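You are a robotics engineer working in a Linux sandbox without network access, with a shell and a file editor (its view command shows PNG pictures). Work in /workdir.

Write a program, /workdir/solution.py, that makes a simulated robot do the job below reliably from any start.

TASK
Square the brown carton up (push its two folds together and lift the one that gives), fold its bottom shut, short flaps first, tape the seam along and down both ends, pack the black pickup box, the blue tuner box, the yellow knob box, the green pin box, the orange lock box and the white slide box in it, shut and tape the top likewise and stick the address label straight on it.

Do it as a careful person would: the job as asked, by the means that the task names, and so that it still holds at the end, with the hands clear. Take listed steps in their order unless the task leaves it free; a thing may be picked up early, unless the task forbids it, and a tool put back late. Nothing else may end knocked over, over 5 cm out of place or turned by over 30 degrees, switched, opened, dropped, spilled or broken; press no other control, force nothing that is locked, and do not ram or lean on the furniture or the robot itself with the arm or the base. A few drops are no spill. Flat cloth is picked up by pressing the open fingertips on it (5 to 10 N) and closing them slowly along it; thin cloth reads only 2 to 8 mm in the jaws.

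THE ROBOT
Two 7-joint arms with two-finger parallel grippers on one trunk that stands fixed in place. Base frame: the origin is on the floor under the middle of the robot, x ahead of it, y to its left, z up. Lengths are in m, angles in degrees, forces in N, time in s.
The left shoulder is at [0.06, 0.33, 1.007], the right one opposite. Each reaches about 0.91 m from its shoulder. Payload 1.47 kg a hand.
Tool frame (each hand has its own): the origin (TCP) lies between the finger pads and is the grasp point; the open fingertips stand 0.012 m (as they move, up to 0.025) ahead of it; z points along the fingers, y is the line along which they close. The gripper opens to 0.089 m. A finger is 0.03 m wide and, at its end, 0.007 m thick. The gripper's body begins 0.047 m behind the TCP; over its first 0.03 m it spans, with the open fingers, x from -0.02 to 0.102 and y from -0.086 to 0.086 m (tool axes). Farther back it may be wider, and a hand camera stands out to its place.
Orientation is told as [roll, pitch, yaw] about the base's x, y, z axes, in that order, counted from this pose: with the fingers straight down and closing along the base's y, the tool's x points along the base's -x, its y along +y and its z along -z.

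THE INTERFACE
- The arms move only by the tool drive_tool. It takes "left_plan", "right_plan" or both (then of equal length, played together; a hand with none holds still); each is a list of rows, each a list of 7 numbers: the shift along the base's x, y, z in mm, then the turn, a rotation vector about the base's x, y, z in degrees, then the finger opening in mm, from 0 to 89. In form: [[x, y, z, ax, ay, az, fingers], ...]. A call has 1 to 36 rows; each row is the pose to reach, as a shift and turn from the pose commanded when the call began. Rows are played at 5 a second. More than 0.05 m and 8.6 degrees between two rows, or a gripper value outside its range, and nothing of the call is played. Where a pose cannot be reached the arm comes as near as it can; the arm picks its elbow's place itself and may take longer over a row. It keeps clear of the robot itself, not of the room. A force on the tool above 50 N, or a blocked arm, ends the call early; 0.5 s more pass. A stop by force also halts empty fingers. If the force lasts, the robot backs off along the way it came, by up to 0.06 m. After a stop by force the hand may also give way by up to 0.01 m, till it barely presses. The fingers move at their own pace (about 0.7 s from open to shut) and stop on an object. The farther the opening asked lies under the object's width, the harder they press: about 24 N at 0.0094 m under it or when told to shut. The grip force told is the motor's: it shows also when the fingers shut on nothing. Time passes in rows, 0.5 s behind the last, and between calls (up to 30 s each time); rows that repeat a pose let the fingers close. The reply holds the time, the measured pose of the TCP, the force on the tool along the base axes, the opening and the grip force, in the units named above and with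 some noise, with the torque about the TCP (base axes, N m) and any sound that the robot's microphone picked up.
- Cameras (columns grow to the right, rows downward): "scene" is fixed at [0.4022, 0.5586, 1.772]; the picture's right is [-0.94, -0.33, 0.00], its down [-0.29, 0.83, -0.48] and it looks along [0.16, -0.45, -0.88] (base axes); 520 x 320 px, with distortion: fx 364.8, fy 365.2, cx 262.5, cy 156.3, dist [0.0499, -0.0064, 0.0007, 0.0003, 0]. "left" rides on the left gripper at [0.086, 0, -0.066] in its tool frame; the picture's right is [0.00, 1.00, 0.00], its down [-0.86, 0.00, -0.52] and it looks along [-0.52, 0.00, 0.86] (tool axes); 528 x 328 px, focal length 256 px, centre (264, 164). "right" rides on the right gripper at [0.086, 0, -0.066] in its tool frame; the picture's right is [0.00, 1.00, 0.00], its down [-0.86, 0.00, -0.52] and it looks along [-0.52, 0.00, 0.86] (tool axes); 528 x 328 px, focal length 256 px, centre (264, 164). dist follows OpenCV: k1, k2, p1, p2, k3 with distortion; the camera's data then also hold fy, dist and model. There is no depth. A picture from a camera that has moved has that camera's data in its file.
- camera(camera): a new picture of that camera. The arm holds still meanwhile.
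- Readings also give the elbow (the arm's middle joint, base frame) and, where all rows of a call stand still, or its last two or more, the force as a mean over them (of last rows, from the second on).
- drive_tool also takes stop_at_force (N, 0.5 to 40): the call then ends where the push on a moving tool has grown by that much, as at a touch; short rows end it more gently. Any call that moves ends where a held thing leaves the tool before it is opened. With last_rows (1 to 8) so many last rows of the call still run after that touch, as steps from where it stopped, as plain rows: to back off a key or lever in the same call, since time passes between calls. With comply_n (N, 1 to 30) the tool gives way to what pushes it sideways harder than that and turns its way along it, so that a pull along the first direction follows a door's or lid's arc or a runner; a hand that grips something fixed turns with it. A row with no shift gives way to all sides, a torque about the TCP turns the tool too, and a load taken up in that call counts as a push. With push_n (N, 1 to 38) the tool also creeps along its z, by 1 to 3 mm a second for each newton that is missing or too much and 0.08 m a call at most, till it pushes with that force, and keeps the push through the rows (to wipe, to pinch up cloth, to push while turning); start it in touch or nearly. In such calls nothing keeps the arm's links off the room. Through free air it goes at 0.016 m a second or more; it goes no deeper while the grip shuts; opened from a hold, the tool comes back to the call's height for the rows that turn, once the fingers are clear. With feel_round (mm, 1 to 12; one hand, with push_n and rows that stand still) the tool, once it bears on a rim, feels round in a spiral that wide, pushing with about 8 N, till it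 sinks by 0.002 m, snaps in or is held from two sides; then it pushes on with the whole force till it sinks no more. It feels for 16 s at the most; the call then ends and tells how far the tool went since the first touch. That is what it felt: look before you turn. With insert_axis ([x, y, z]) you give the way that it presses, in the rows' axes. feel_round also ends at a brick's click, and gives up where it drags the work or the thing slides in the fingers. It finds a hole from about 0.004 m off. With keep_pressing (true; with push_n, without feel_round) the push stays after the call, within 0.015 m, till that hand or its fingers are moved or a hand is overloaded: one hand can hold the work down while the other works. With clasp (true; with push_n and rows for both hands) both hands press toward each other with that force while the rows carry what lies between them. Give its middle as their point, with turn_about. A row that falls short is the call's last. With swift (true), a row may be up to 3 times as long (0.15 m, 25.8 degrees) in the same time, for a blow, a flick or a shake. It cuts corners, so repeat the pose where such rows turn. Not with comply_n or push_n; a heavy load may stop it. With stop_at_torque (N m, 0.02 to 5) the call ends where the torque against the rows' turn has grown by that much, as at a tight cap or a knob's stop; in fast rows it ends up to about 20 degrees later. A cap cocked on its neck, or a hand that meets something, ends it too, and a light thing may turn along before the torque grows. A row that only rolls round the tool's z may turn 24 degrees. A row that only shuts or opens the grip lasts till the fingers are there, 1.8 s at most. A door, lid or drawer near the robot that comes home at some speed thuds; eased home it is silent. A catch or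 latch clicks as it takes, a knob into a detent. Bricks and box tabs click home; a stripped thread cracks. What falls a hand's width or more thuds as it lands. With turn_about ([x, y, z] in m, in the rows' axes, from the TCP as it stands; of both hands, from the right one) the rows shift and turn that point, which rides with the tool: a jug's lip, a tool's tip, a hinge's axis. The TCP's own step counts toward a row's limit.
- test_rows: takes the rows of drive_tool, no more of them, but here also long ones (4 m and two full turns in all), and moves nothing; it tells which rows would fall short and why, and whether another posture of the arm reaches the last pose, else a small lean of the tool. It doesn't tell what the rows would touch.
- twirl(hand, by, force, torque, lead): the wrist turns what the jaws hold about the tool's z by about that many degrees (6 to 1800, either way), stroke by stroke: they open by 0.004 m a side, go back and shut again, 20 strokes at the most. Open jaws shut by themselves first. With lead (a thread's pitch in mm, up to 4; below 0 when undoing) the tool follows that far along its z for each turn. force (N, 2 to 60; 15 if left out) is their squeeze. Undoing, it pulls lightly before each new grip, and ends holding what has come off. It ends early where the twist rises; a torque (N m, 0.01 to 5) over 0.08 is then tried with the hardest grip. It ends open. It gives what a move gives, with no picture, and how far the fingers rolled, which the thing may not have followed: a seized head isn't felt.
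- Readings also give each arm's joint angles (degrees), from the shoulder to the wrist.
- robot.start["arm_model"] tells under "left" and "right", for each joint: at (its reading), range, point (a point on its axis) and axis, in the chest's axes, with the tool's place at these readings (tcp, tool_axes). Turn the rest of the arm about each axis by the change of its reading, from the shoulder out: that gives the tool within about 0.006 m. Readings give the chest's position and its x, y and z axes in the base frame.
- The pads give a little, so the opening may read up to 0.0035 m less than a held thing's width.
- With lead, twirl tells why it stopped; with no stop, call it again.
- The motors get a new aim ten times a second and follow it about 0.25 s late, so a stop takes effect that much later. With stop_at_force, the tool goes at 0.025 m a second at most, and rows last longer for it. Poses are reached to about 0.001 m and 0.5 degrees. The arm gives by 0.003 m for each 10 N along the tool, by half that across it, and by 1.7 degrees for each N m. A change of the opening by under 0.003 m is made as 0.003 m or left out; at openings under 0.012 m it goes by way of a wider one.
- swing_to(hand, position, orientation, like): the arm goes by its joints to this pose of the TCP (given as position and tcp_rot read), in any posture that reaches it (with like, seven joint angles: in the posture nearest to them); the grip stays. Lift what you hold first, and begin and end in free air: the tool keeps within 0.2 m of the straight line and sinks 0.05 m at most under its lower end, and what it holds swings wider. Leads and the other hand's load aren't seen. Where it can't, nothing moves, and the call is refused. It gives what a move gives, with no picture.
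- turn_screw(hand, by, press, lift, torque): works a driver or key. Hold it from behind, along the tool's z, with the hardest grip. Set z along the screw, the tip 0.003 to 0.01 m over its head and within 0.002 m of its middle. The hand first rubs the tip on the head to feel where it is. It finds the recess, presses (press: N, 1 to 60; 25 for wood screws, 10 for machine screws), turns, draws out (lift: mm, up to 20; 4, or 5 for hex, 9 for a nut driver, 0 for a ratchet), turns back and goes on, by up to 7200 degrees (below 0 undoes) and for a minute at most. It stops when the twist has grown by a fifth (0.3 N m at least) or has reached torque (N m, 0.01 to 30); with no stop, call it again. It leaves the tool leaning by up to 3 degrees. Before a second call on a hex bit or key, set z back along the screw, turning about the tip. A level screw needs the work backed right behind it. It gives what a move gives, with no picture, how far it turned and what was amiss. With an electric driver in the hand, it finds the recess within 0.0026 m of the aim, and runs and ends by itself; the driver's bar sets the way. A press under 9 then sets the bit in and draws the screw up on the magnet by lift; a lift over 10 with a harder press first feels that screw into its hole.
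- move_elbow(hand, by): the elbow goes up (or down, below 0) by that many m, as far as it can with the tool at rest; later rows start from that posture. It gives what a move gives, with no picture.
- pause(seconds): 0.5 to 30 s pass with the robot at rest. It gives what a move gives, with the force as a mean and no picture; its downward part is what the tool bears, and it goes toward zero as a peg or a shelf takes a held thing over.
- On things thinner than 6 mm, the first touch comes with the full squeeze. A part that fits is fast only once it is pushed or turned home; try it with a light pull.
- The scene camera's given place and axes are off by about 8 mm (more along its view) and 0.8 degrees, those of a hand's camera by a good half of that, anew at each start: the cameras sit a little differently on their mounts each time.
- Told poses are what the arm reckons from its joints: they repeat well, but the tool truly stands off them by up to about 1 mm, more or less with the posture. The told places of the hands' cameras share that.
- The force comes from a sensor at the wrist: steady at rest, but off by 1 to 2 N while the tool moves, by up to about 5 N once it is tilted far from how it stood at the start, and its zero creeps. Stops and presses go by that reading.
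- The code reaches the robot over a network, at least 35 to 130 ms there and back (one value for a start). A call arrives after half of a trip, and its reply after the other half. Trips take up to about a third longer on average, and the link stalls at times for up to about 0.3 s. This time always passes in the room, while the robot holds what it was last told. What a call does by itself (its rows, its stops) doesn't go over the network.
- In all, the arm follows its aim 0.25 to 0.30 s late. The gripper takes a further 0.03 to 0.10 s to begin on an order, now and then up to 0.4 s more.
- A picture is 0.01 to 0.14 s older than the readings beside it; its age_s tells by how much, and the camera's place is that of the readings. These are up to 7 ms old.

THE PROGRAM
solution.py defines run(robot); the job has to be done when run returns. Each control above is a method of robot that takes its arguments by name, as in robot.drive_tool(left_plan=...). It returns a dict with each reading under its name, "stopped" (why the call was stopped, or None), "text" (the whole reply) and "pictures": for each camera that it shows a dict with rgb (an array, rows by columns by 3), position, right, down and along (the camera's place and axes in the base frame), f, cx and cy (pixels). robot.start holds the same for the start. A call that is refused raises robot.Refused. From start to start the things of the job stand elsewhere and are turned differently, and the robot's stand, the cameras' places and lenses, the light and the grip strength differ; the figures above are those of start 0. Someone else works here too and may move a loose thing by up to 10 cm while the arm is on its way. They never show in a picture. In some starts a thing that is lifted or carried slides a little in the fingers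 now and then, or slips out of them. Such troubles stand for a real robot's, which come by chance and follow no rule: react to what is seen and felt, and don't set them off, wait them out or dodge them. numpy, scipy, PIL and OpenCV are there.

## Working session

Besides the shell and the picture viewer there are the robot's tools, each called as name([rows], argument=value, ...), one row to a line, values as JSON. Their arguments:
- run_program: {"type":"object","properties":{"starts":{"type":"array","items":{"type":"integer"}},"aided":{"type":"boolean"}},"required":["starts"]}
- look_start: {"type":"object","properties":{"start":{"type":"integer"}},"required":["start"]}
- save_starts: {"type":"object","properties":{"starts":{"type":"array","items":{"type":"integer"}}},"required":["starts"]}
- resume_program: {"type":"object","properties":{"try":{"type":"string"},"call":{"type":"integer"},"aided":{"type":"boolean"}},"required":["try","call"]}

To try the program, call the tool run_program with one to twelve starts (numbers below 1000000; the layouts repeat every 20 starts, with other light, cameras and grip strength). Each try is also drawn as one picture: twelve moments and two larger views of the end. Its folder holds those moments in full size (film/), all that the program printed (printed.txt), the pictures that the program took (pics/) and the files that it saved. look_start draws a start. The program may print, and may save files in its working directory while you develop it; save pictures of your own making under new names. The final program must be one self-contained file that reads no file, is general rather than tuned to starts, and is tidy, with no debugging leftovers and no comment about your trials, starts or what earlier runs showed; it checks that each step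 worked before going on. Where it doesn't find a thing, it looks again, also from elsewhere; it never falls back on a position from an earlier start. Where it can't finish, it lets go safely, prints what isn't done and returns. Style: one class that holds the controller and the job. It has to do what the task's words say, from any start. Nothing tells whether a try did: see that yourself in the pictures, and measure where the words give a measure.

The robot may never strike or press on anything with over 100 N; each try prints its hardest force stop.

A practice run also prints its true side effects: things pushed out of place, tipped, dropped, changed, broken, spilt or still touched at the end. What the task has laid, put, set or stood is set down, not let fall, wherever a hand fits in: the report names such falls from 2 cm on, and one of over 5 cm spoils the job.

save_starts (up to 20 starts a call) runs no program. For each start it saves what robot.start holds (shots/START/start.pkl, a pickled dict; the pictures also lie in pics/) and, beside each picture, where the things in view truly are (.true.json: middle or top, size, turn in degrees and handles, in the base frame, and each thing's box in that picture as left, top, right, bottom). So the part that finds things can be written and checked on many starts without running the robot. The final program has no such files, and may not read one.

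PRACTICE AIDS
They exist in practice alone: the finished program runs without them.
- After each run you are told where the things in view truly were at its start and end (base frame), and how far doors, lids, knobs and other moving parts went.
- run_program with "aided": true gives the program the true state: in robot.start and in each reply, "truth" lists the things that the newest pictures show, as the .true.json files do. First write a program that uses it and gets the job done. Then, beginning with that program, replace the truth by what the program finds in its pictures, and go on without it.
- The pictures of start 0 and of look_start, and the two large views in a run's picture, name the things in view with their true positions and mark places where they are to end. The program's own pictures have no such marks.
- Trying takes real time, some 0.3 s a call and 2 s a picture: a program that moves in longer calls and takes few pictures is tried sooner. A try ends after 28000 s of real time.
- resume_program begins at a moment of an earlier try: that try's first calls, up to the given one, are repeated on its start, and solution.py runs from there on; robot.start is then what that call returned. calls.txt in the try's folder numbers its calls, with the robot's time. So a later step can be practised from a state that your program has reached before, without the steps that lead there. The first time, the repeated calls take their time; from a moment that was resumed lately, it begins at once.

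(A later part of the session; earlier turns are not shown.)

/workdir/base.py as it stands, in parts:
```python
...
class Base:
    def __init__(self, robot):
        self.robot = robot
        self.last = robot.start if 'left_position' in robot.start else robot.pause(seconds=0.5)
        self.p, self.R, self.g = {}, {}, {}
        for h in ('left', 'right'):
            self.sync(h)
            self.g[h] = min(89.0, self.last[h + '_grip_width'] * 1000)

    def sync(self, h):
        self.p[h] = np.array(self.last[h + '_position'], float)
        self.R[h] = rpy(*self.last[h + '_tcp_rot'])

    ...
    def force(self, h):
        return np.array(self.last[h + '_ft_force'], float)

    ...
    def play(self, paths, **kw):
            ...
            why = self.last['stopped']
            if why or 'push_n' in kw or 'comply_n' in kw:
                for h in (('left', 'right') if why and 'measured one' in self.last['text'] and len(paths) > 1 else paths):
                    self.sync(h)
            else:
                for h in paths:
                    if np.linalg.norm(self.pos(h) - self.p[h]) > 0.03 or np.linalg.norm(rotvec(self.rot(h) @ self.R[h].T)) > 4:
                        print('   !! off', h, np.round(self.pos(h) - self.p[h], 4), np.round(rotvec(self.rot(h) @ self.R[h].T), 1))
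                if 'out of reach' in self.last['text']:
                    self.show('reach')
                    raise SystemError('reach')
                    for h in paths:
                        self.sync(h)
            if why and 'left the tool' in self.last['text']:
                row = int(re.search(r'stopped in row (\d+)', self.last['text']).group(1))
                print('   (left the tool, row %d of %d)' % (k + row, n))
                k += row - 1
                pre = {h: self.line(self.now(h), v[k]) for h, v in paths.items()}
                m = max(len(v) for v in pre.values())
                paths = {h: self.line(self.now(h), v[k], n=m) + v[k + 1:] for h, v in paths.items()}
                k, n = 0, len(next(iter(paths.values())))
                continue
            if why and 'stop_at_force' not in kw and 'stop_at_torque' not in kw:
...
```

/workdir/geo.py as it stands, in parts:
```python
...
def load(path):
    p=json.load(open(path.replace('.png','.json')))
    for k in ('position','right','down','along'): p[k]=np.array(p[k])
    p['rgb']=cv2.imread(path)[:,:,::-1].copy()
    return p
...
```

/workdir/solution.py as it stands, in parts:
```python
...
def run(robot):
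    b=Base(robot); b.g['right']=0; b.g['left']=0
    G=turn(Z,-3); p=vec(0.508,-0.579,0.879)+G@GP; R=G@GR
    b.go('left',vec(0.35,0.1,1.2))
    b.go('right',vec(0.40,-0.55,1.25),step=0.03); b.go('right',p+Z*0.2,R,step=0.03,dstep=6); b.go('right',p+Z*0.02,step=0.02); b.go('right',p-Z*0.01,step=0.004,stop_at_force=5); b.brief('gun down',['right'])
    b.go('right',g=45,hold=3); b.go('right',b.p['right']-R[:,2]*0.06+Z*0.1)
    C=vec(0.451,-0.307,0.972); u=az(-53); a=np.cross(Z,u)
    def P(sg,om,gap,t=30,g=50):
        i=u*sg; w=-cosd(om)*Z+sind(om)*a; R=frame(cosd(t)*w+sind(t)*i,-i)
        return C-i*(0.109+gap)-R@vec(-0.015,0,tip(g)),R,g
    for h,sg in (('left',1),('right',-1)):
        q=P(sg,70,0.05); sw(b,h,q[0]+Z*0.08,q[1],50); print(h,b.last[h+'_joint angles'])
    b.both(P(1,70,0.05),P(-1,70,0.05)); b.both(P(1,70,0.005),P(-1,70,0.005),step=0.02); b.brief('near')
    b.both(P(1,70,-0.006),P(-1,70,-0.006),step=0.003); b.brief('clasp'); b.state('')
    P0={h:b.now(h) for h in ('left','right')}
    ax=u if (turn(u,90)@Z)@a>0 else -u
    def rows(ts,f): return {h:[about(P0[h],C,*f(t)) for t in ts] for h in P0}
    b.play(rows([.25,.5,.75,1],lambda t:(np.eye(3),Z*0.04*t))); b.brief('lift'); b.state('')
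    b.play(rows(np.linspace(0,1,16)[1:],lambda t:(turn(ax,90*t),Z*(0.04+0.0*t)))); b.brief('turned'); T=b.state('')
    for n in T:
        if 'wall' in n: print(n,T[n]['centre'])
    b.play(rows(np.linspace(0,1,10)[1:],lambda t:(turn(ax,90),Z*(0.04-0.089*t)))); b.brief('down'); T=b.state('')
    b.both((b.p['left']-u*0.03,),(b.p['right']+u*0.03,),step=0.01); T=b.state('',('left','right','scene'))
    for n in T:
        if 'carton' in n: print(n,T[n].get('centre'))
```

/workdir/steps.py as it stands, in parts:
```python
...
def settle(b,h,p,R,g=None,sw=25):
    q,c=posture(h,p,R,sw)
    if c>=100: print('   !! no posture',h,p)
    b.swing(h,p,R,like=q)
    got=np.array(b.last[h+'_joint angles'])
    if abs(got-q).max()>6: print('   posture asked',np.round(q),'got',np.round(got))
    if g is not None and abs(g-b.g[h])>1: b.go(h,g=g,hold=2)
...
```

```bash
cd /workdir
cat > core.py <<'EOF'
import math
import re

import cv2
import numpy as np
from scipy.spatial.transform import Rotation

X, Y, Z = np.eye(3)
HANDS = ('left', 'right')
SIDE = {'left': -1, 'right': 1}
TABLE = 0.85

# ---------------------------------------------------------------- geometry

def vec(*parts):
    return np.array(parts, float)


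def unit(v):
    return v / np.linalg.norm(v, axis=-1, keepdims=True)


def sind(angle):
    return np.sin(np.radians(angle))


def cosd(angle):
    return np.cos(np.radians(angle))


def level(heading):
    """Level unit vector of that heading."""
    return vec(cosd(heading), sind(heading), 0)


def heading_of(v):
    return math.degrees(math.atan2(v[1], v[0]))


def wrap(angle, period=360):
    return (angle + period / 2) % period - period / 2


def at_height(point, z):
    return vec(point[0], point[1], z)


def turn(axis, angle):
    return Rotation.from_rotvec(unit(axis) * math.radians(angle)).as_matrix()


def turn_between(a, b):
    """Rotation vector, in degrees, that takes the axes a to the axes b."""
    return np.degrees(Rotation.from_matrix(b @ a.T).as_rotvec())


def frame(z, x):
    """Tool axes with the fingers along z and the camera as far toward x as that allows."""
    z = unit(z)
    x = unit(x - (x @ z) * z)
    return np.column_stack([x, np.cross(z, x), z])


DOWN = frame(-Z, -X)

# A pose is (TCP, tool axes, opening in mm).

def shifted(pose, by):
    return pose[0] + by, pose[1], pose[2]


def opened(pose, opening):
    return pose[0], pose[1], opening


def backed(pose, by):
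    return shifted(pose, -by * pose[1][:, 2])


def carried(pose, pivot, rotation, to):
    """The pose after what it holds has turned about pivot, and pivot has gone to another place."""
    return to + rotation @ (pose[0] - pivot), rotation @ pose[1], pose[2]


def between(a, b, share):
    rotation = Rotation.from_rotvec(np.radians(turn_between(a[1], b[1])) * share).as_matrix()
    return a[0] + (b[0] - a[0]) * share, rotation @ a[1], a[2] + (b[2] - a[2]) * share


def subdivide(paths, step, angle):
    """Equally long lists of poses, filled in so that no hand goes or turns more than that at once."""
    rows = {hand: [] for hand in paths}
    for k in range(len(next(iter(paths.values()))) - 1):
        count = max(math.ceil(max(np.linalg.norm(p[k + 1][0] - p[k][0]) / step,
                                  np.linalg.norm(turn_between(p[k][1], p[k + 1][1])) / angle, 1) - 1e-6)
                    for p in paths.values())
        for hand, p in paths.items():
            rows[hand] += [between(p[k], p[k + 1], i / count) for i in range(1, count + 1)]
    return rows


def tip_lead(opening):
    """How far the fingertips stand ahead of the TCP."""
    return math.sqrt(0.055 ** 2 - (opening / 2000 - 0.009) ** 2) - 0.030


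def touching(axes, point, normal, opening=0):
    """Pose whose fingertips, centred over the point, just touch the plane there."""
    n = axes.T @ normal
    rim = 0.015 * abs(n[0]) + (0.007 + opening / 2000) * abs(n[1])
    return point + normal * rim - axes[:, 2] * tip_lead(opening), axes, opening


# ---------------------------------------------------------------- the arms

SHOULDER = {'left': vec(0.06, 0.33, 1.007), 'right': vec(0.06, -0.33, 1.007)}
UPPER_ARM, FOREARM, WRIST_TO_TCP = vec(0.0525, 0, 0.293), vec(-0.0775, 0, 0.3425), vec(-0.076, 0, 0.247)
JOINT_LOW, JOINT_HIGH = vec(-175, -116, -175, -3, -175, -95, -175), vec(175, 118, 175, 181, 175, 178, 175)
FLANGE = np.diag([-1.0, -1.0, 1.0])
CAMERA_AT = vec(0.086, 0, -0.066)
CAMERA_AXES = np.array([[0, 1, 0], [-0.8563, 0, -0.5165], [-0.5165, 0, 0.8563]]).T

# Balls (x, y, z, radius) that fill the links and the gripper, each in its own axes.
LINK_BALLS = {
    2: [(0, 0, 0, .07), (0, 0, .08, .055), (0, 0, .15, .052), (.02, 0, .22, .052)],
    3: [(0, .04, 0, .056), (0, -.04, 0, .056), (-.05, 0, .07, .055), (-.0775, 0, .14, .048),
        (-.0775, 0, .21, .046), (-.0775, 0, .28, .046)],
    5: [(0, .03, 0, .05), (0, -.03, 0, .05), (-.076, 0, 0, .046), (-.076, 0, .05, .045), (-.076, 0, .1, .042)],
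}
BODY_BALLS = [(0, 0, -.115, .04), (0, .026, -.075, .028), (0, -.026, -.075, .028), (-.035, 0, -.1, .023),
              (.092, 0, -.083, .024), (.075, 0, -.115, .014), (.055, 0, -.14, .014)]


def spin(axis, angles):
    """Rotation matrices about the base's y (1) or z (2), one for each angle in radians."""
    i, j = ((2, 0), (0, 1))[axis - 1]
    m = np.zeros(np.shape(angles) + (3, 3))
    m[..., axis, axis] = 1
    m[..., i, i] = m[..., j, j] = np.cos(angles)
    m[..., j, i] = np.sin(angles)
    m[..., i, j] = -m[..., j, i]
    return m


def joint_signs(hand):
    return np.array([SIDE[hand], 1] * 3 + [SIDE[hand]])


def chain(hand, q):
    """For postures q (n x 7): each joint's place and the axes of the link after it, the TCP and the tool's axes."""
    angles = np.radians(q * joint_signs(hand))
    axes, links = np.eye(3), []
    for k in range(7):
        axes = axes @ spin(2 - k % 2, angles[:, k])
        links.append(axes)
    shoulder = np.tile(SHOULDER[hand], (len(q), 1))
    elbow = shoulder + links[2] @ UPPER_ARM
    wrist = elbow + links[3] @ FOREARM
    tcp = wrist + links[5] @ WRIST_TO_TCP
    return [shoulder] * 3 + [elbow, wrist, wrist, tcp], links, tcp, links[6] @ FLANGE


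def postures(hand, pose, step=6):
    """All postures that reach the pose, in steps of the last joint."""
    last = np.radians(np.arange(-168, 169, step)).repeat(2)
    branch = np.tile([1, -1], len(last) // 2)
    hand_axes = pose[1] @ FLANGE @ spin(2, -last)
    to_wrist = pose[0] - hand_axes @ WRIST_TO_TCP - SHOULDER[hand]
    upper, fore = np.linalg.norm(UPPER_ARM), np.linalg.norm(FOREARM)
    bend = ((to_wrist ** 2).sum(1) - upper ** 2 - fore ** 2) / (2 * upper * fore)
    elbow = math.atan2(*UPPER_ARM[::2]) - math.atan2(*FOREARM[::2]) + np.arccos(np.clip(bend, -1, 1))
    line, fore_axis = unit(UPPER_ARM + spin(1, elbow) @ FOREARM), spin(1, elbow)[:, :, 2]
    aim, pitch_axis = unit(to_wrist), hand_axes[:, :, 1]
    across = aim - (aim * pitch_axis).sum(1, keepdims=True) * pitch_axis
    share = (line * fore_axis).sum(1) / np.linalg.norm(across, axis=1)
    forearm = (share[:, None] * unit(across)
               + (branch * np.sqrt(np.clip(1 - share ** 2, 0, 1)))[:, None] * np.cross(pitch_axis, unit(across)))

    def triad(a, b):
        c = unit(np.cross(a, b) + 1e-12)
        return np.stack([a, c, np.cross(a, c)], -1)

    arm = triad(aim, forearm) @ triad(line, fore_axis).transpose(0, 2, 1)
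    rest = (arm @ spin(1, elbow)).transpose(0, 2, 1) @ hand_axes
    q = np.degrees(np.stack([np.arctan2(arm[:, 1, 2], arm[:, 0, 2]), np.arccos(np.clip(arm[:, 2, 2], -1, 1)),
                             np.arctan2(arm[:, 2, 1], -arm[:, 2, 0]), elbow, np.arctan2(-rest[:, 0, 1], rest[:, 1, 1]),
                             np.arctan2(-rest[:, 2, 0], rest[:, 2, 2]), last], 1))[(abs(bend) < 1) & (abs(share) < 1)]
    q = np.vstack([q, wrap(q * [1, -1, 1, 1, 1, 1, 1] + [180, 0, 180, 0, 0, 0, 0])]) * joint_signs(hand)
    return q[(joint_room(q) > 5) & (abs(q[:, [0, 2]]).max(1) < 135)]


def joint_room(q):
    return np.minimum(q - JOINT_LOW, JOINT_HIGH - q).min(-1)


def follow(hand, q, poses):
    """The postures (poses x n x 7) that the robot's least-motion rule runs through, and how far each run falls short."""
    run, short = [q], np.zeros(len(q))
    for target, axes, _ in poses:
        for _ in range(3):
            places, links, tcp, tool = chain(hand, q)
            pivots = np.stack([links[k][:, :, 2 - k % 2] for k in range(7)], 1) * joint_signs(hand)[:, None]
            jacobian = np.concatenate([np.cross(pivots, tcp[:, None] - np.stack(places, 1)), 0.2 * pivots], 2)
            error = np.hstack([target - tcp, 0.1 * np.cross(tool, axes, axis=-2).sum(2)])
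            gram = jacobian.transpose(0, 2, 1) @ jacobian + 2e-5 * np.eye(6)
            change = np.degrees(jacobian @ np.linalg.solve(gram, error[:, :, None]))[:, :, 0]
            q = q + np.clip(change, -25, 25)
        short = np.maximum(short, np.linalg.norm(error, axis=1))
        run.append(q)
    return np.array(run), short


def balls(hand, q, opening, load=()):
    """Balls (n x m x 4) that fill the arm, the gripper, what it holds and, as the last two, the fingertips."""
    places, links, tcp, tool = chain(hand, q)
    half, tip = opening / 2000, tip_lead(opening)
    fingers = [(0, side * (half + out), tip - back, radius)
               for out, back, radius in ((.025, .06, .022), (.006, .033, .015), (.001, .011, .011)) for side in (1, -1)]
    parts = [(places[k], links[k], LINK_BALLS[k]) for k in LINK_BALLS] + [(tcp, tool, BODY_BALLS + list(load) + fingers)]
    centres = [origin[:, None] + np.array(part)[:, :3] @ axes.transpose(0, 2, 1) for origin, axes, part in parts]
    radii = np.array([ball[3] for _, _, part in parts for ball in part])
    return np.concatenate([np.concatenate(centres, 1), np.broadcast_to(radii[:, None], (len(q), len(radii), 1))], 2)


def ball_gap(a, b):
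    apart = np.linalg.norm(a[..., :, None, :3] - b[..., None, :, :3], axis=-1)
    return (apart - a[..., :, None, 3] - b[..., None, :, 3]).min((-1, -2))


def block_gap(some_balls, blocks):
    """Least room between the balls and blocks, each of them (centre, heading, half sizes)."""
    gap = np.full(some_balls.shape[:-2], 1.0)
    for centre, heading, half in blocks:
        out = abs((some_balls[..., :3] - centre) @ turn(Z, heading)) - half
        distance = np.linalg.norm(np.maximum(out, 0), axis=-1) + np.minimum(out.max(-1), 0)
        gap = np.minimum(gap, (distance - some_balls[..., 3]).min(-1))
    return gap


def shortfall(room, wanted):
    """Cost that is 0 with the wanted room, 1 with half of it and 4 with none."""
    return 4 * np.clip(1 - room / wanted, 0, None) ** 2


def strain(hand, q):
    """How awkward the postures are: near a joint's end, stretched out, or with the elbow in or down."""
    places = chain(hand, q)[0]
    aim, elbow = unit(places[4] - places[0]), places[3] - places[0]
    up = unit(Z - aim * aim[:, 2:])
    swivel = np.degrees(np.arctan2((elbow * np.cross(aim, up)).sum(1) * SIDE[hand], (elbow * up).sum(1)))
    return (2 * shortfall(joint_room(q) - 3, 24) + 2 * shortfall(q[:, 3] - 25, 24) + shortfall(165 - q[:, 3], 16)
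            + ((swivel - 25) / 70) ** 2 + (q[:, 4] / 200) ** 2)


class Core:
    """Motion layer."""

    def __init__(self, robot):
        self.robot = robot
        self.reply = robot.start if 'left_position' in robot.start else robot.pause(seconds=0.5)
        self.aim = {hand: self.measured(hand) for hand in HANDS}
        self.load = {hand: () for hand in HANDS}
        self.blocks = {'table': (vec(0.9, 0, TABLE - 0.3), 0, vec(0.62, 1.5, 0.3))}

    # ------------------------------------------------------------ readings

    def measured(self, hand):
        axes = Rotation.from_euler('xyz', self.reply[hand + '_tcp_rot'], degrees=True).as_matrix() @ DOWN
        return vec(*self.reply[hand + '_position']), axes, min(89.0, self.width(hand))

    def width(self, hand):
        return 1000 * self.reply[hand + '_grip_width']

    def force(self, hand):
        return vec(*self.reply[hand + '_ft_force'])

    def joints(self, hand):
        return vec(*self.reply[hand + '_joint angles'])

    def resync(self, hand):
        self.aim[hand] = opened(self.measured(hand), self.aim[hand][2])

    # ------------------------------------------------------------ straight moves

    def play(self, paths, step=0.04, angle=8.0, rest=0, **options):
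        """Drives the hands through their poses together. Tells whether a stop that was asked for ended it."""
        rows = subdivide({hand: [self.aim[hand]] + list(p) for hand, p in paths.items()}, step, angle)
        rows = {hand: r + r[-1:] * rest for hand, r in rows.items()}
        while len(next(iter(rows.values()))):
            self.reply = self.robot.drive_tool(**options, **{
                hand + '_plan': [[*map(float, (p - self.aim[hand][0]) * 1000),
                                  *map(float, turn_between(self.aim[hand][1], axes)), float(opening)]
                                 for p, axes, opening in r[:36]] for hand, r in rows.items()})
            why, text = self.reply['stopped'], self.reply['text']
            done = int(re.search(r'stopped in row (\d+)', text).group(1)) if why else 36
            for hand, r in rows.items():
                self.aim[hand] = r[:done][-1]
            if why or 'out of reach' in text:
                for hand in rows:
                    self.resync(hand)
                if why and 'left the tool' in why:
                    rows = subdivide({hand: [self.aim[hand]] + r[done - 1:] for hand, r in rows.items()}, step, angle)
                    continue
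                if why and 'as much as was asked' in why:
                    return True
                raise RuntimeError(f'a move ended early ({why or text.splitlines()[-1]})')
            rows = {hand: r[36:] for hand, r in rows.items()}
        return False

    def go(self, hand, *poses, **options):
        return self.play({hand: poses}, **options)

    def shift(self, hand, by, **options):
        return self.go(hand, shifted(self.aim[hand], by), **options)

    def grip(self, hand, opening):
        self.aim[hand] = opened(self.aim[hand], opening)
        self.go(hand, self.aim[hand], rest=4)

    def wait(self, seconds):
        self.reply = self.robot.pause(seconds=seconds)

    # ------------------------------------------------------------ planning

    def body(self, hand, q=None, opening=None):
        q = self.joints(hand)[None] if q is None else q
        return balls(hand, q, self.aim[hand][2] if opening is None else opening, self.load[hand])

    def room(self, hand, shapes, touched=()):
        """Room that an arm's balls have to the things on the table and to its own shoulder."""
        things = [block for name, block in self.blocks.items() if name not in touched]
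        column = np.array([(*(SHOULDER[other] - Z * down), 0.065) for other in HANDS for down in (0, 0.1, 0.2)])
        return np.minimum(block_gap(shapes[..., 4:-2, :], things), ball_gap(shapes[..., 10:, :], column) - 0.02)

    def plan(self, paths, touched=(), start=None):
        """Cost of playing the paths, and the postures in which to begin them."""
        rows = subdivide({hand: [p[0]] + list(p) for hand, p in paths.items()}, 0.05, 12)
        found = {}
        for hand, poses in rows.items():
            q = postures(hand, poses[0]) if start is None else start[hand][None]
            if not len(q):
                return 1e6, None
            q = q[np.argsort(strain(hand, q))[:24]]
            run, short = follow(hand, q, poses[1:])
            shapes = np.array([self.body(hand, r, pose[2]) for r, pose in zip(run, poses)])
            cost = (strain(hand, run.reshape(-1, 7)).reshape(run.shape[:2]).max(0) + 2000 * np.clip(short - 0.001, 0, None)
                    + 2 * shortfall(self.room(hand, shapes, touched).min(0), 0.012)
                    + abs(q - self.joints(hand)).max(1) / 600)
            best = np.argsort(cost)[:5]
            found[hand] = cost[best], q[best], shapes[:, best]
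        for hand in set(HANDS) - set(rows):
            found[hand] = np.zeros(1), self.joints(hand)[None], self.body(hand)[None]
        left, right = found['left'], found['right']
        gap = ball_gap(left[2][:, :, None], right[2][:, None]).min(0)
        cost = left[0][:, None] + right[0] + 2 * shortfall(gap, 0.025) + 0.2 * shortfall(gap, 0.08)
        i, j = np.unravel_index(cost.argmin(), cost.shape)
        self.note = f'L {left[0][i]:.1f} R {right[0][j]:.1f} gap {1000 * gap[i, j]:.0f}'
        return cost[i, j], {'left': left[1][i], 'right': right[1][j]}

    def choose(self, options, make, touched=()):
        """Of the options, earlier ones preferred, the one whose paths make(option) suit the arms best."""
        best = None
        for rank, option in enumerate(options):
            if best and best[0] < 0.15 * rank + 0.6:
                break
            cost, start = self.plan(make(option), touched)
            if best is None or cost + 0.15 * rank < best[0]:
                best = cost + 0.15 * rank, option, start, getattr(self, 'note', '')
        print(f'   choose {best[1] if np.size(best[1]) < 9 else ""} cost {best[0]:.1f} {best[3]}')
        return best[:3]

    def enter(self, options, make, touched=()):
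        """Chooses among the options and brings the hands to the first poses of its paths."""
        cost, option, start = self.choose(options, make, touched)
        if cost > 40:
            raise RuntimeError('the arms cannot reach the work')
        paths = make(option)
        self.travel({hand: start[hand] for hand in paths})
        for hand, p in paths.items():
            self.aim[hand] = opened(self.aim[hand], p[0][2])
        self.play({hand: p[:1] for hand, p in paths.items()}, rest=2)
        return option

    def home(self, hand):
        pose = vec(0.3, -0.5 * SIDE[hand], 1.2), turn(Z, -160 * SIDE[hand]) @ DOWN, 0
        q = postures(hand, pose)
        return q[strain(hand, q).argmin()]

    def raised(self, hand, q, by):
        """The posture nearest to q with the tool moved up and toward the shoulder."""
        _, _, tcp, tool = chain(hand, q[None])
        shift = by * (Z + 0.4 * unit(at_height(SHOULDER[hand] - tcp[0], 0)))
        return follow(hand, q[None], [(tcp[0] + shift * k / 4, tool[0], 0) for k in range(1, 5)])[0][-1, 0]

    def route(self, hand, a, b, other):
        """The postures of a clear way from a to b while the other arm's balls stand still, and what it lacks in room."""
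        up_a, up_b, home = self.raised(hand, a, 0.12), self.raised(hand, b, 0.12), self.home(hand)
        best = None
        for stops in ([a, b], [a, up_a, b], [a, up_b, b], [a, up_a, up_b, b], [a, home, b], [a, up_a, home, up_b, b]):
            legs = [np.linspace(p, q, 4 * math.ceil(abs(q - p).max() / 30 + 1e-6) + 1)[1:] for p, q in zip(stops, stops[1:])]
            way = np.vstack([a] + legs)
            shapes = self.body(hand, way)
            room = np.minimum(np.minimum(self.room(hand, shapes), ball_gap(shapes, other)),
                              block_gap(shapes[:, -2:], self.blocks.values()))
            lack = max(0, min(room[0], room[-1], 0.035) - 0.004 - room.min()) + (joint_room(way).min() < 2)
            if best is None or lack < best[1] - 0.002:
                best = way[4::4], lack
            if not lack:
                break
        return best

    def travel(self, goals):
        """Takes the arms through free air to the postures, one after the other."""
        hands, best = list(goals), None
        for order in (hands, hands[::-1]):
            moves = [(hand, goals[hand]) for hand in order]
            for steps in (moves, [(order[-1], self.home(order[-1]))] + moves):
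                now, ways = {hand: self.joints(hand) for hand in HANDS}, []
                for hand, goal in steps:
                    other = HANDS[hand == 'left']
                    ways.append((hand, *self.route(hand, now[hand], goal, self.body(other, now[other][None]))))
                    now[hand] = goal
                lack = sum(way[2] for way in ways) + 0.002 * len(steps)
                if best is None or lack < best[0]:
                    best = lack, ways
                if lack < 0.005:
                    break
        if best[0] > 0.007:
            print(f'   travel lacks {1000 * best[0]:.0f} mm')
        for hand, way, _ in best[1]:
            for q in way:
                self.swing(hand, q)

    def swing(self, hand, q):
        _, _, tcp, tool = chain(hand, q[None])
        angles = Rotation.from_matrix(tool[0] @ DOWN).as_euler('xyz', degrees=True)
        self.reply = self.robot.swing_to(hand=hand, position=tcp[0].tolist(), orientation=angles.tolist(), like=q.tolist())
        self.resync(hand)
        if self.reply['stopped']:
            raise RuntimeError(f"a swing ended early ({self.reply['stopped']})")
        if abs(self.joints(hand) - q).max() > 8:
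            print('   posture asked', q.round(), 'got', self.joints(hand).round())

    def park(self, *hands):
        self.travel({hand: self.home(hand) for hand in hands})
EOF
cat > dev.py <<'EOF'
from core import *
class Dev:
    def shot(s,*cams):
        T={}
        for c in cams or ('scene',):
            r=s.robot.camera(camera=c); T.update({t['name']:t for t in r.get('truth',[])})
        s.truth=T; return T
    def state(s,tag='',*cams):
        T=s.shot(*cams); c=T.get('brown carton',{}); short=lambda n:''.join(w[0] for w in n.split()[2:])
        print(f"<{tag}> carton {c.get('centre')} yaw {c.get('yaw')} tilt {c.get('tilt')} |",' '.join(f"{short(n)}={t['now']:.0f}" for n,t in T.items() if 'now' in t)); return T
    def brief(s,tag='',hands=HANDS):
        r=s.reply
        print(f"[{tag}] t={r['clock']}",*[f"{h[0]}: p={r[h+'_position']} F={r[h+'_ft_force']} w={r[h+'_grip_width']}" for h in hands],*[l for l in r['text'].split('\n') if not l.startswith(('left_','right_','chest','clock')) and 'allow a turn' not in l])
EOF
python - <<'EOF'
from core import *
import time
q=np.array([[22.6,-41,-55.1,135.4,-20.7,33.9,-19.9]]); print(chain('right',q)[2])
R=Rotation.from_euler('xyz',[0.1,-44.1,34.7],degrees=True).as_matrix()@DOWN
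R0=chain('right',q)[3][0]
rows=subdivide({'r':[(chain('right',q)[2][0],R0,0),(vec(0.4612,-0.599,1.1986),R0,0),(vec(0.57,-0.4749,1.2369),R,0)]},.05,12)['r']
t=time.time(); run,sh=follow('right',q,rows); print(run[-1].round(1),sh,time.time()-t)
for h in HANDS:
    Q=postures(h,(vec(.45,-.1,1.0),frame(vec(.3,.2,-1),X),0)); c=chain(h,Q); print(len(Q),abs(c[2]-vec(.45,-.1,1.0)).max(),Q[strain(h,Q).argmin()].round(),Core.home(None,h).round())
print(tip_lead(0),tip_lead(89),DOWN)
EOF
```

```text
[[ 0.46143344 -0.59869454  1.07820015]]
[[ 18.9  -6.7 -46.3  92.2  35.3  73.  112.5]] [1.82181124e-05] 0.006186246871948242
23 2.3865354137342365e-12 [ 16.  28.  52.  86. -42.  82.  72.] [ -3. -32. -19. 105. -10. 105. -42.]
45 3.4263425430225425e-12 [ 74. -24. -40. 136. -21.  44.  48.] [ -3. -32. -19. 105. -10. 105. -42.]
0.024258639865002145 0.01200892762258994 [[-1.  0. -0.]
 [ 0.  1. -0.]
 [ 0. -0. -1.]]
```

```bash
cd /workdir; cat > solution.py <<'EOF'
import sys; sys.path.insert(0,'/workdir')
from dev import *
class J(Core,Dev): pass
def run(robot):
    s=J(robot)
    C=vec(0.451,-0.307,0.972); hd=-53; u=level(hd); a=np.cross(Z,u)
    s.blocks['carton']=(at_height(C,0.93),hd,vec(.11,.074,.083)); s.blocks['gun']=(vec(.508,-.58,.879),-3,vec(.155,.063,.03)); s.blocks['boxes']=(vec(.45,.1,.866),0,vec(.14,.17,.016)); s.blocks['feeder']=(vec(.66,-.111,.89),0,vec(.07,.05,.043))
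    def make(o,gap=-0.006):
        om,t,hd2=o; out={}
        for h,i in (('left',u),('right',-u)):
            w=-cosd(om)*Z+sind(om)*a; R=frame(cosd(t)*w+sind(t)*i,-i)
            P=touching(R,C-i*(0.109+gap),-i,50)
            out[h]=[shifted(P,-i*0.05),P]+[carried(P,C,turn(Z,(hd2-hd)*k)@turn(u,-90*k if (turn(u,-90)@Z)@a>0 else 90*k),C+Z*0.03) for k in np.linspace(0,1,7)]
            E=carried(out[h][-1],C+Z*0.03,np.eye(3),at_height(C,TABLE+0.073)); out[h]+=[E,shifted(E,-turn(Z,hd2-hd)@i*0.04)]
        return out
    o=s.enter([(om,t,hd2) for hd2 in (-53,-70,-85) for t in (30,20) for om in (55,45,70,35)],make,('carton',)); P=make(o)
    s.play({h:[shifted(P[h][1],(P[h][0][0]-P[h][1][0])*0.25)] for h in P},step=0.02); s.brief('near')
    s.play({h:P[h][1:2] for h in P},step=0.003); s.brief('clasp'); s.state()
    s.play({h:P[h][2:3] for h in P},step=0.01); s.brief('lift'); s.state()
    s.play({h:P[h][3:-2] for h in P},angle=6); s.brief('turned'); T=s.state()
    print([(n,T[n]['centre']) for n in T if 'wall' in n])
    s.play({h:P[h][-2:-1] for h in P},step=0.008); s.brief('down')
    s.play({h:P[h][-1:] for h in P},step=0.01); T=s.state('','left','right','scene')
    print([(n[13:],T[n].get('centre')) for n in T if 'carton' in n])
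EOF
```

```text
(no output)
```

resume_program(try="runs/042_start14", call=209, aided=true)

```text
start 14: the program crashed; ended at 356 s after 17 calls; force stops 0; side effects: none; picture: runs/043_start14/film.png
truly, at the start (base frame, m): brown carton middle [0.464, -0.237, 0.852], turned -79.0 degrees; black pickup box middle [0.36, -0.028, 0.866], turned -79.0 degrees; brown carton inside top [0.425, -0.244, 0.923], turned -79.0 degrees; blue tuner box middle [0.362, 0.112, 0.865], turned -70.0 degrees; yellow knob box middle [0.375, 0.217, 0.863], turned 93.0 degrees; green pin box middle [0.451, 0.009, 0.861], turned 152.0 degrees; orange lock box middle [0.543, 0.042, 0.863], turned -96.0 degrees; white slide box middle [0.478, 0.148, 0.865], turned 162.0 degrees; address label middle [0.62, -0.111, 0.932], turned -90.0 degrees; brown carton left bottom flap middle [0.381, -0.217, 0.858], turned to 0.0 degrees (shut 90.0, open 0.0); brown carton front bottom flap middle [0.384, -0.252, 0.852], turned to 0.0 degrees (shut 90.0, open 0.0); brown carton left wall middle [0.457, -0.203, 0.858], turned to 2.0 degrees (shut 90.0, open 0.0); brown carton back bottom flap middle [0.41, -0.39, 0.861], turned to 0.0 degrees (shut 90.0, open 0.0); brown carton left top flap middle [0.533, -0.188, 0.858], turned to 0.0 degrees (shut 90.0, open 0.0); brown carton back wall middle [0.49, -0.375, 0.861], turned to 178.0 degrees (shut 90.0, open 0.0); brown carton right bottom flap middle [0.42, -0.423, 0.854], turned to -0.0 degrees (shut 90.0, open 0.0)
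truly, at the end (base frame, m): brown carton middle [0.392, -0.348, 0.966], turned -53.0 degrees; black pickup box middle [0.36, -0.028, 0.866], turned -79.0 degrees; brown carton inside top [0.449, -0.304, 1.006], turned -53.0 degrees; blue tuner box middle [0.362, 0.112, 0.865], turned -70.0 degrees; yellow knob box middle [0.375, 0.217, 0.863], turned 93.0 degrees; green pin box middle [0.451, 0.009, 0.861], turned 152.0 degrees; orange lock box middle [0.543, 0.042, 0.863], turned -96.0 degrees; white slide box middle [0.478, 0.148, 0.865], turned 162.0 degrees; address label middle [0.62, -0.111, 0.932], turned -90.0 degrees; brown carton left wall middle [0.386, -0.222, 0.966], turned to 87.3 degrees (shut 90.0, open 0.0); brown carton left bottom flap middle [0.407, -0.251, 1.007], turned to 91.5 degrees (shut 90.0, open 0.0); brown carton left top flap middle [0.386, -0.222, 0.889], turned to 0.0 degrees (shut 90.0, open 0.0); brown carton front bottom flap middle [0.42, -0.326, 1.012], turned to 90.2 degrees (shut 90.0, open 0.0); brown carton back bottom flap middle [0.482, -0.288, 1.012], turned to 90.0 degrees (shut 90.0, open 0.0); brown carton back wall middle [0.51, -0.266, 0.966], turned to 92.7 degrees (shut 90.0, open 0.0); brown carton front top flap middle [0.392, -0.347, 0.885], turned to 1.2 degrees (shut 90.0, open 0.0)
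truly, parts that move: brown carton left bottom flap turns from 90 (shut) to 0 (open) degrees: 0 at the start, 0 to 91.5 on the way, 91.5 at the end; brown carton front bottom flap turns from 90 (shut) to 0 (open) degrees: 0 at the start, 0 to 90.2 on the way, 90.2 at the end; brown carton left wall turns from 90 (shut) to 0 (open) degrees: 2 at the start, 2 to 87.3 on the way, 87.3 at the end; brown carton back bottom flap turns from 90 (shut) to 0 (open) degrees: 0 at the start, 0 to 90 on the way, 90 at the end; brown carton left top flap turns from 90 (shut) to 0 (open) degrees: 0 at the start, 0 to 0 on the way, 0 at the end; brown carton back wall turns from 90 (shut) to 0 (open) degrees: 178 at the start, 92.7 to 178 on the way, 92.7 at the end; brown carton right bottom flap turns from 90 (shut) to 0 (open) degrees: -0 at the start, -0 to 89.9 on the way, 89.9 at the end; brown carton right wall turns from 90 (shut) to 0 (open) degrees: 87.3 at the start, 87.3 to 87.3 on the way, 87.3 at the end
   choose (55, 20, -53) cost 2.8 L 1.8 R 0.3 gap 46
   travel lacks 25 mm
Traceback (most recent call last):
  File "solution.py", line 16, in run
    o=s.enter([(om,t,hd2) for hd2 in (-53,-70,-85) for t in (30,20) for om in (55,45,70,35)],make,('carton',)); P=make(o)
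  File "/workdir/core.py", line 378, in enter
    self.travel({hand: start[hand] for hand in paths})
    ~~~~~~~~~~~^^^^^^^^^^^^^^^^^^^^^^^^^^^^^^^^^^^^^^^
  File "/workdir/core.py", line 432, in travel
    self.swing(hand, q)
    ~~~~~~~~~~^^^^^^^^^
  File "/workdir/core.py", line 437, in swing
    self.reply = self.robot.swing_to(hand=hand, position=tcp[0].tolist(), orientation=angles.tolist(), like=q.tolist())
                 ~~~~~~~~~~~~~~~~~~~^^^^^^^^^^^^^^^^^^^^^^^^^^^^^^^^^^^^^^^^^^^^^^^^^^^^^^^^^^^^^^^^^^^^^^^^^^^^^^^^^^^
Refused: it found no way there; nothing moved
```

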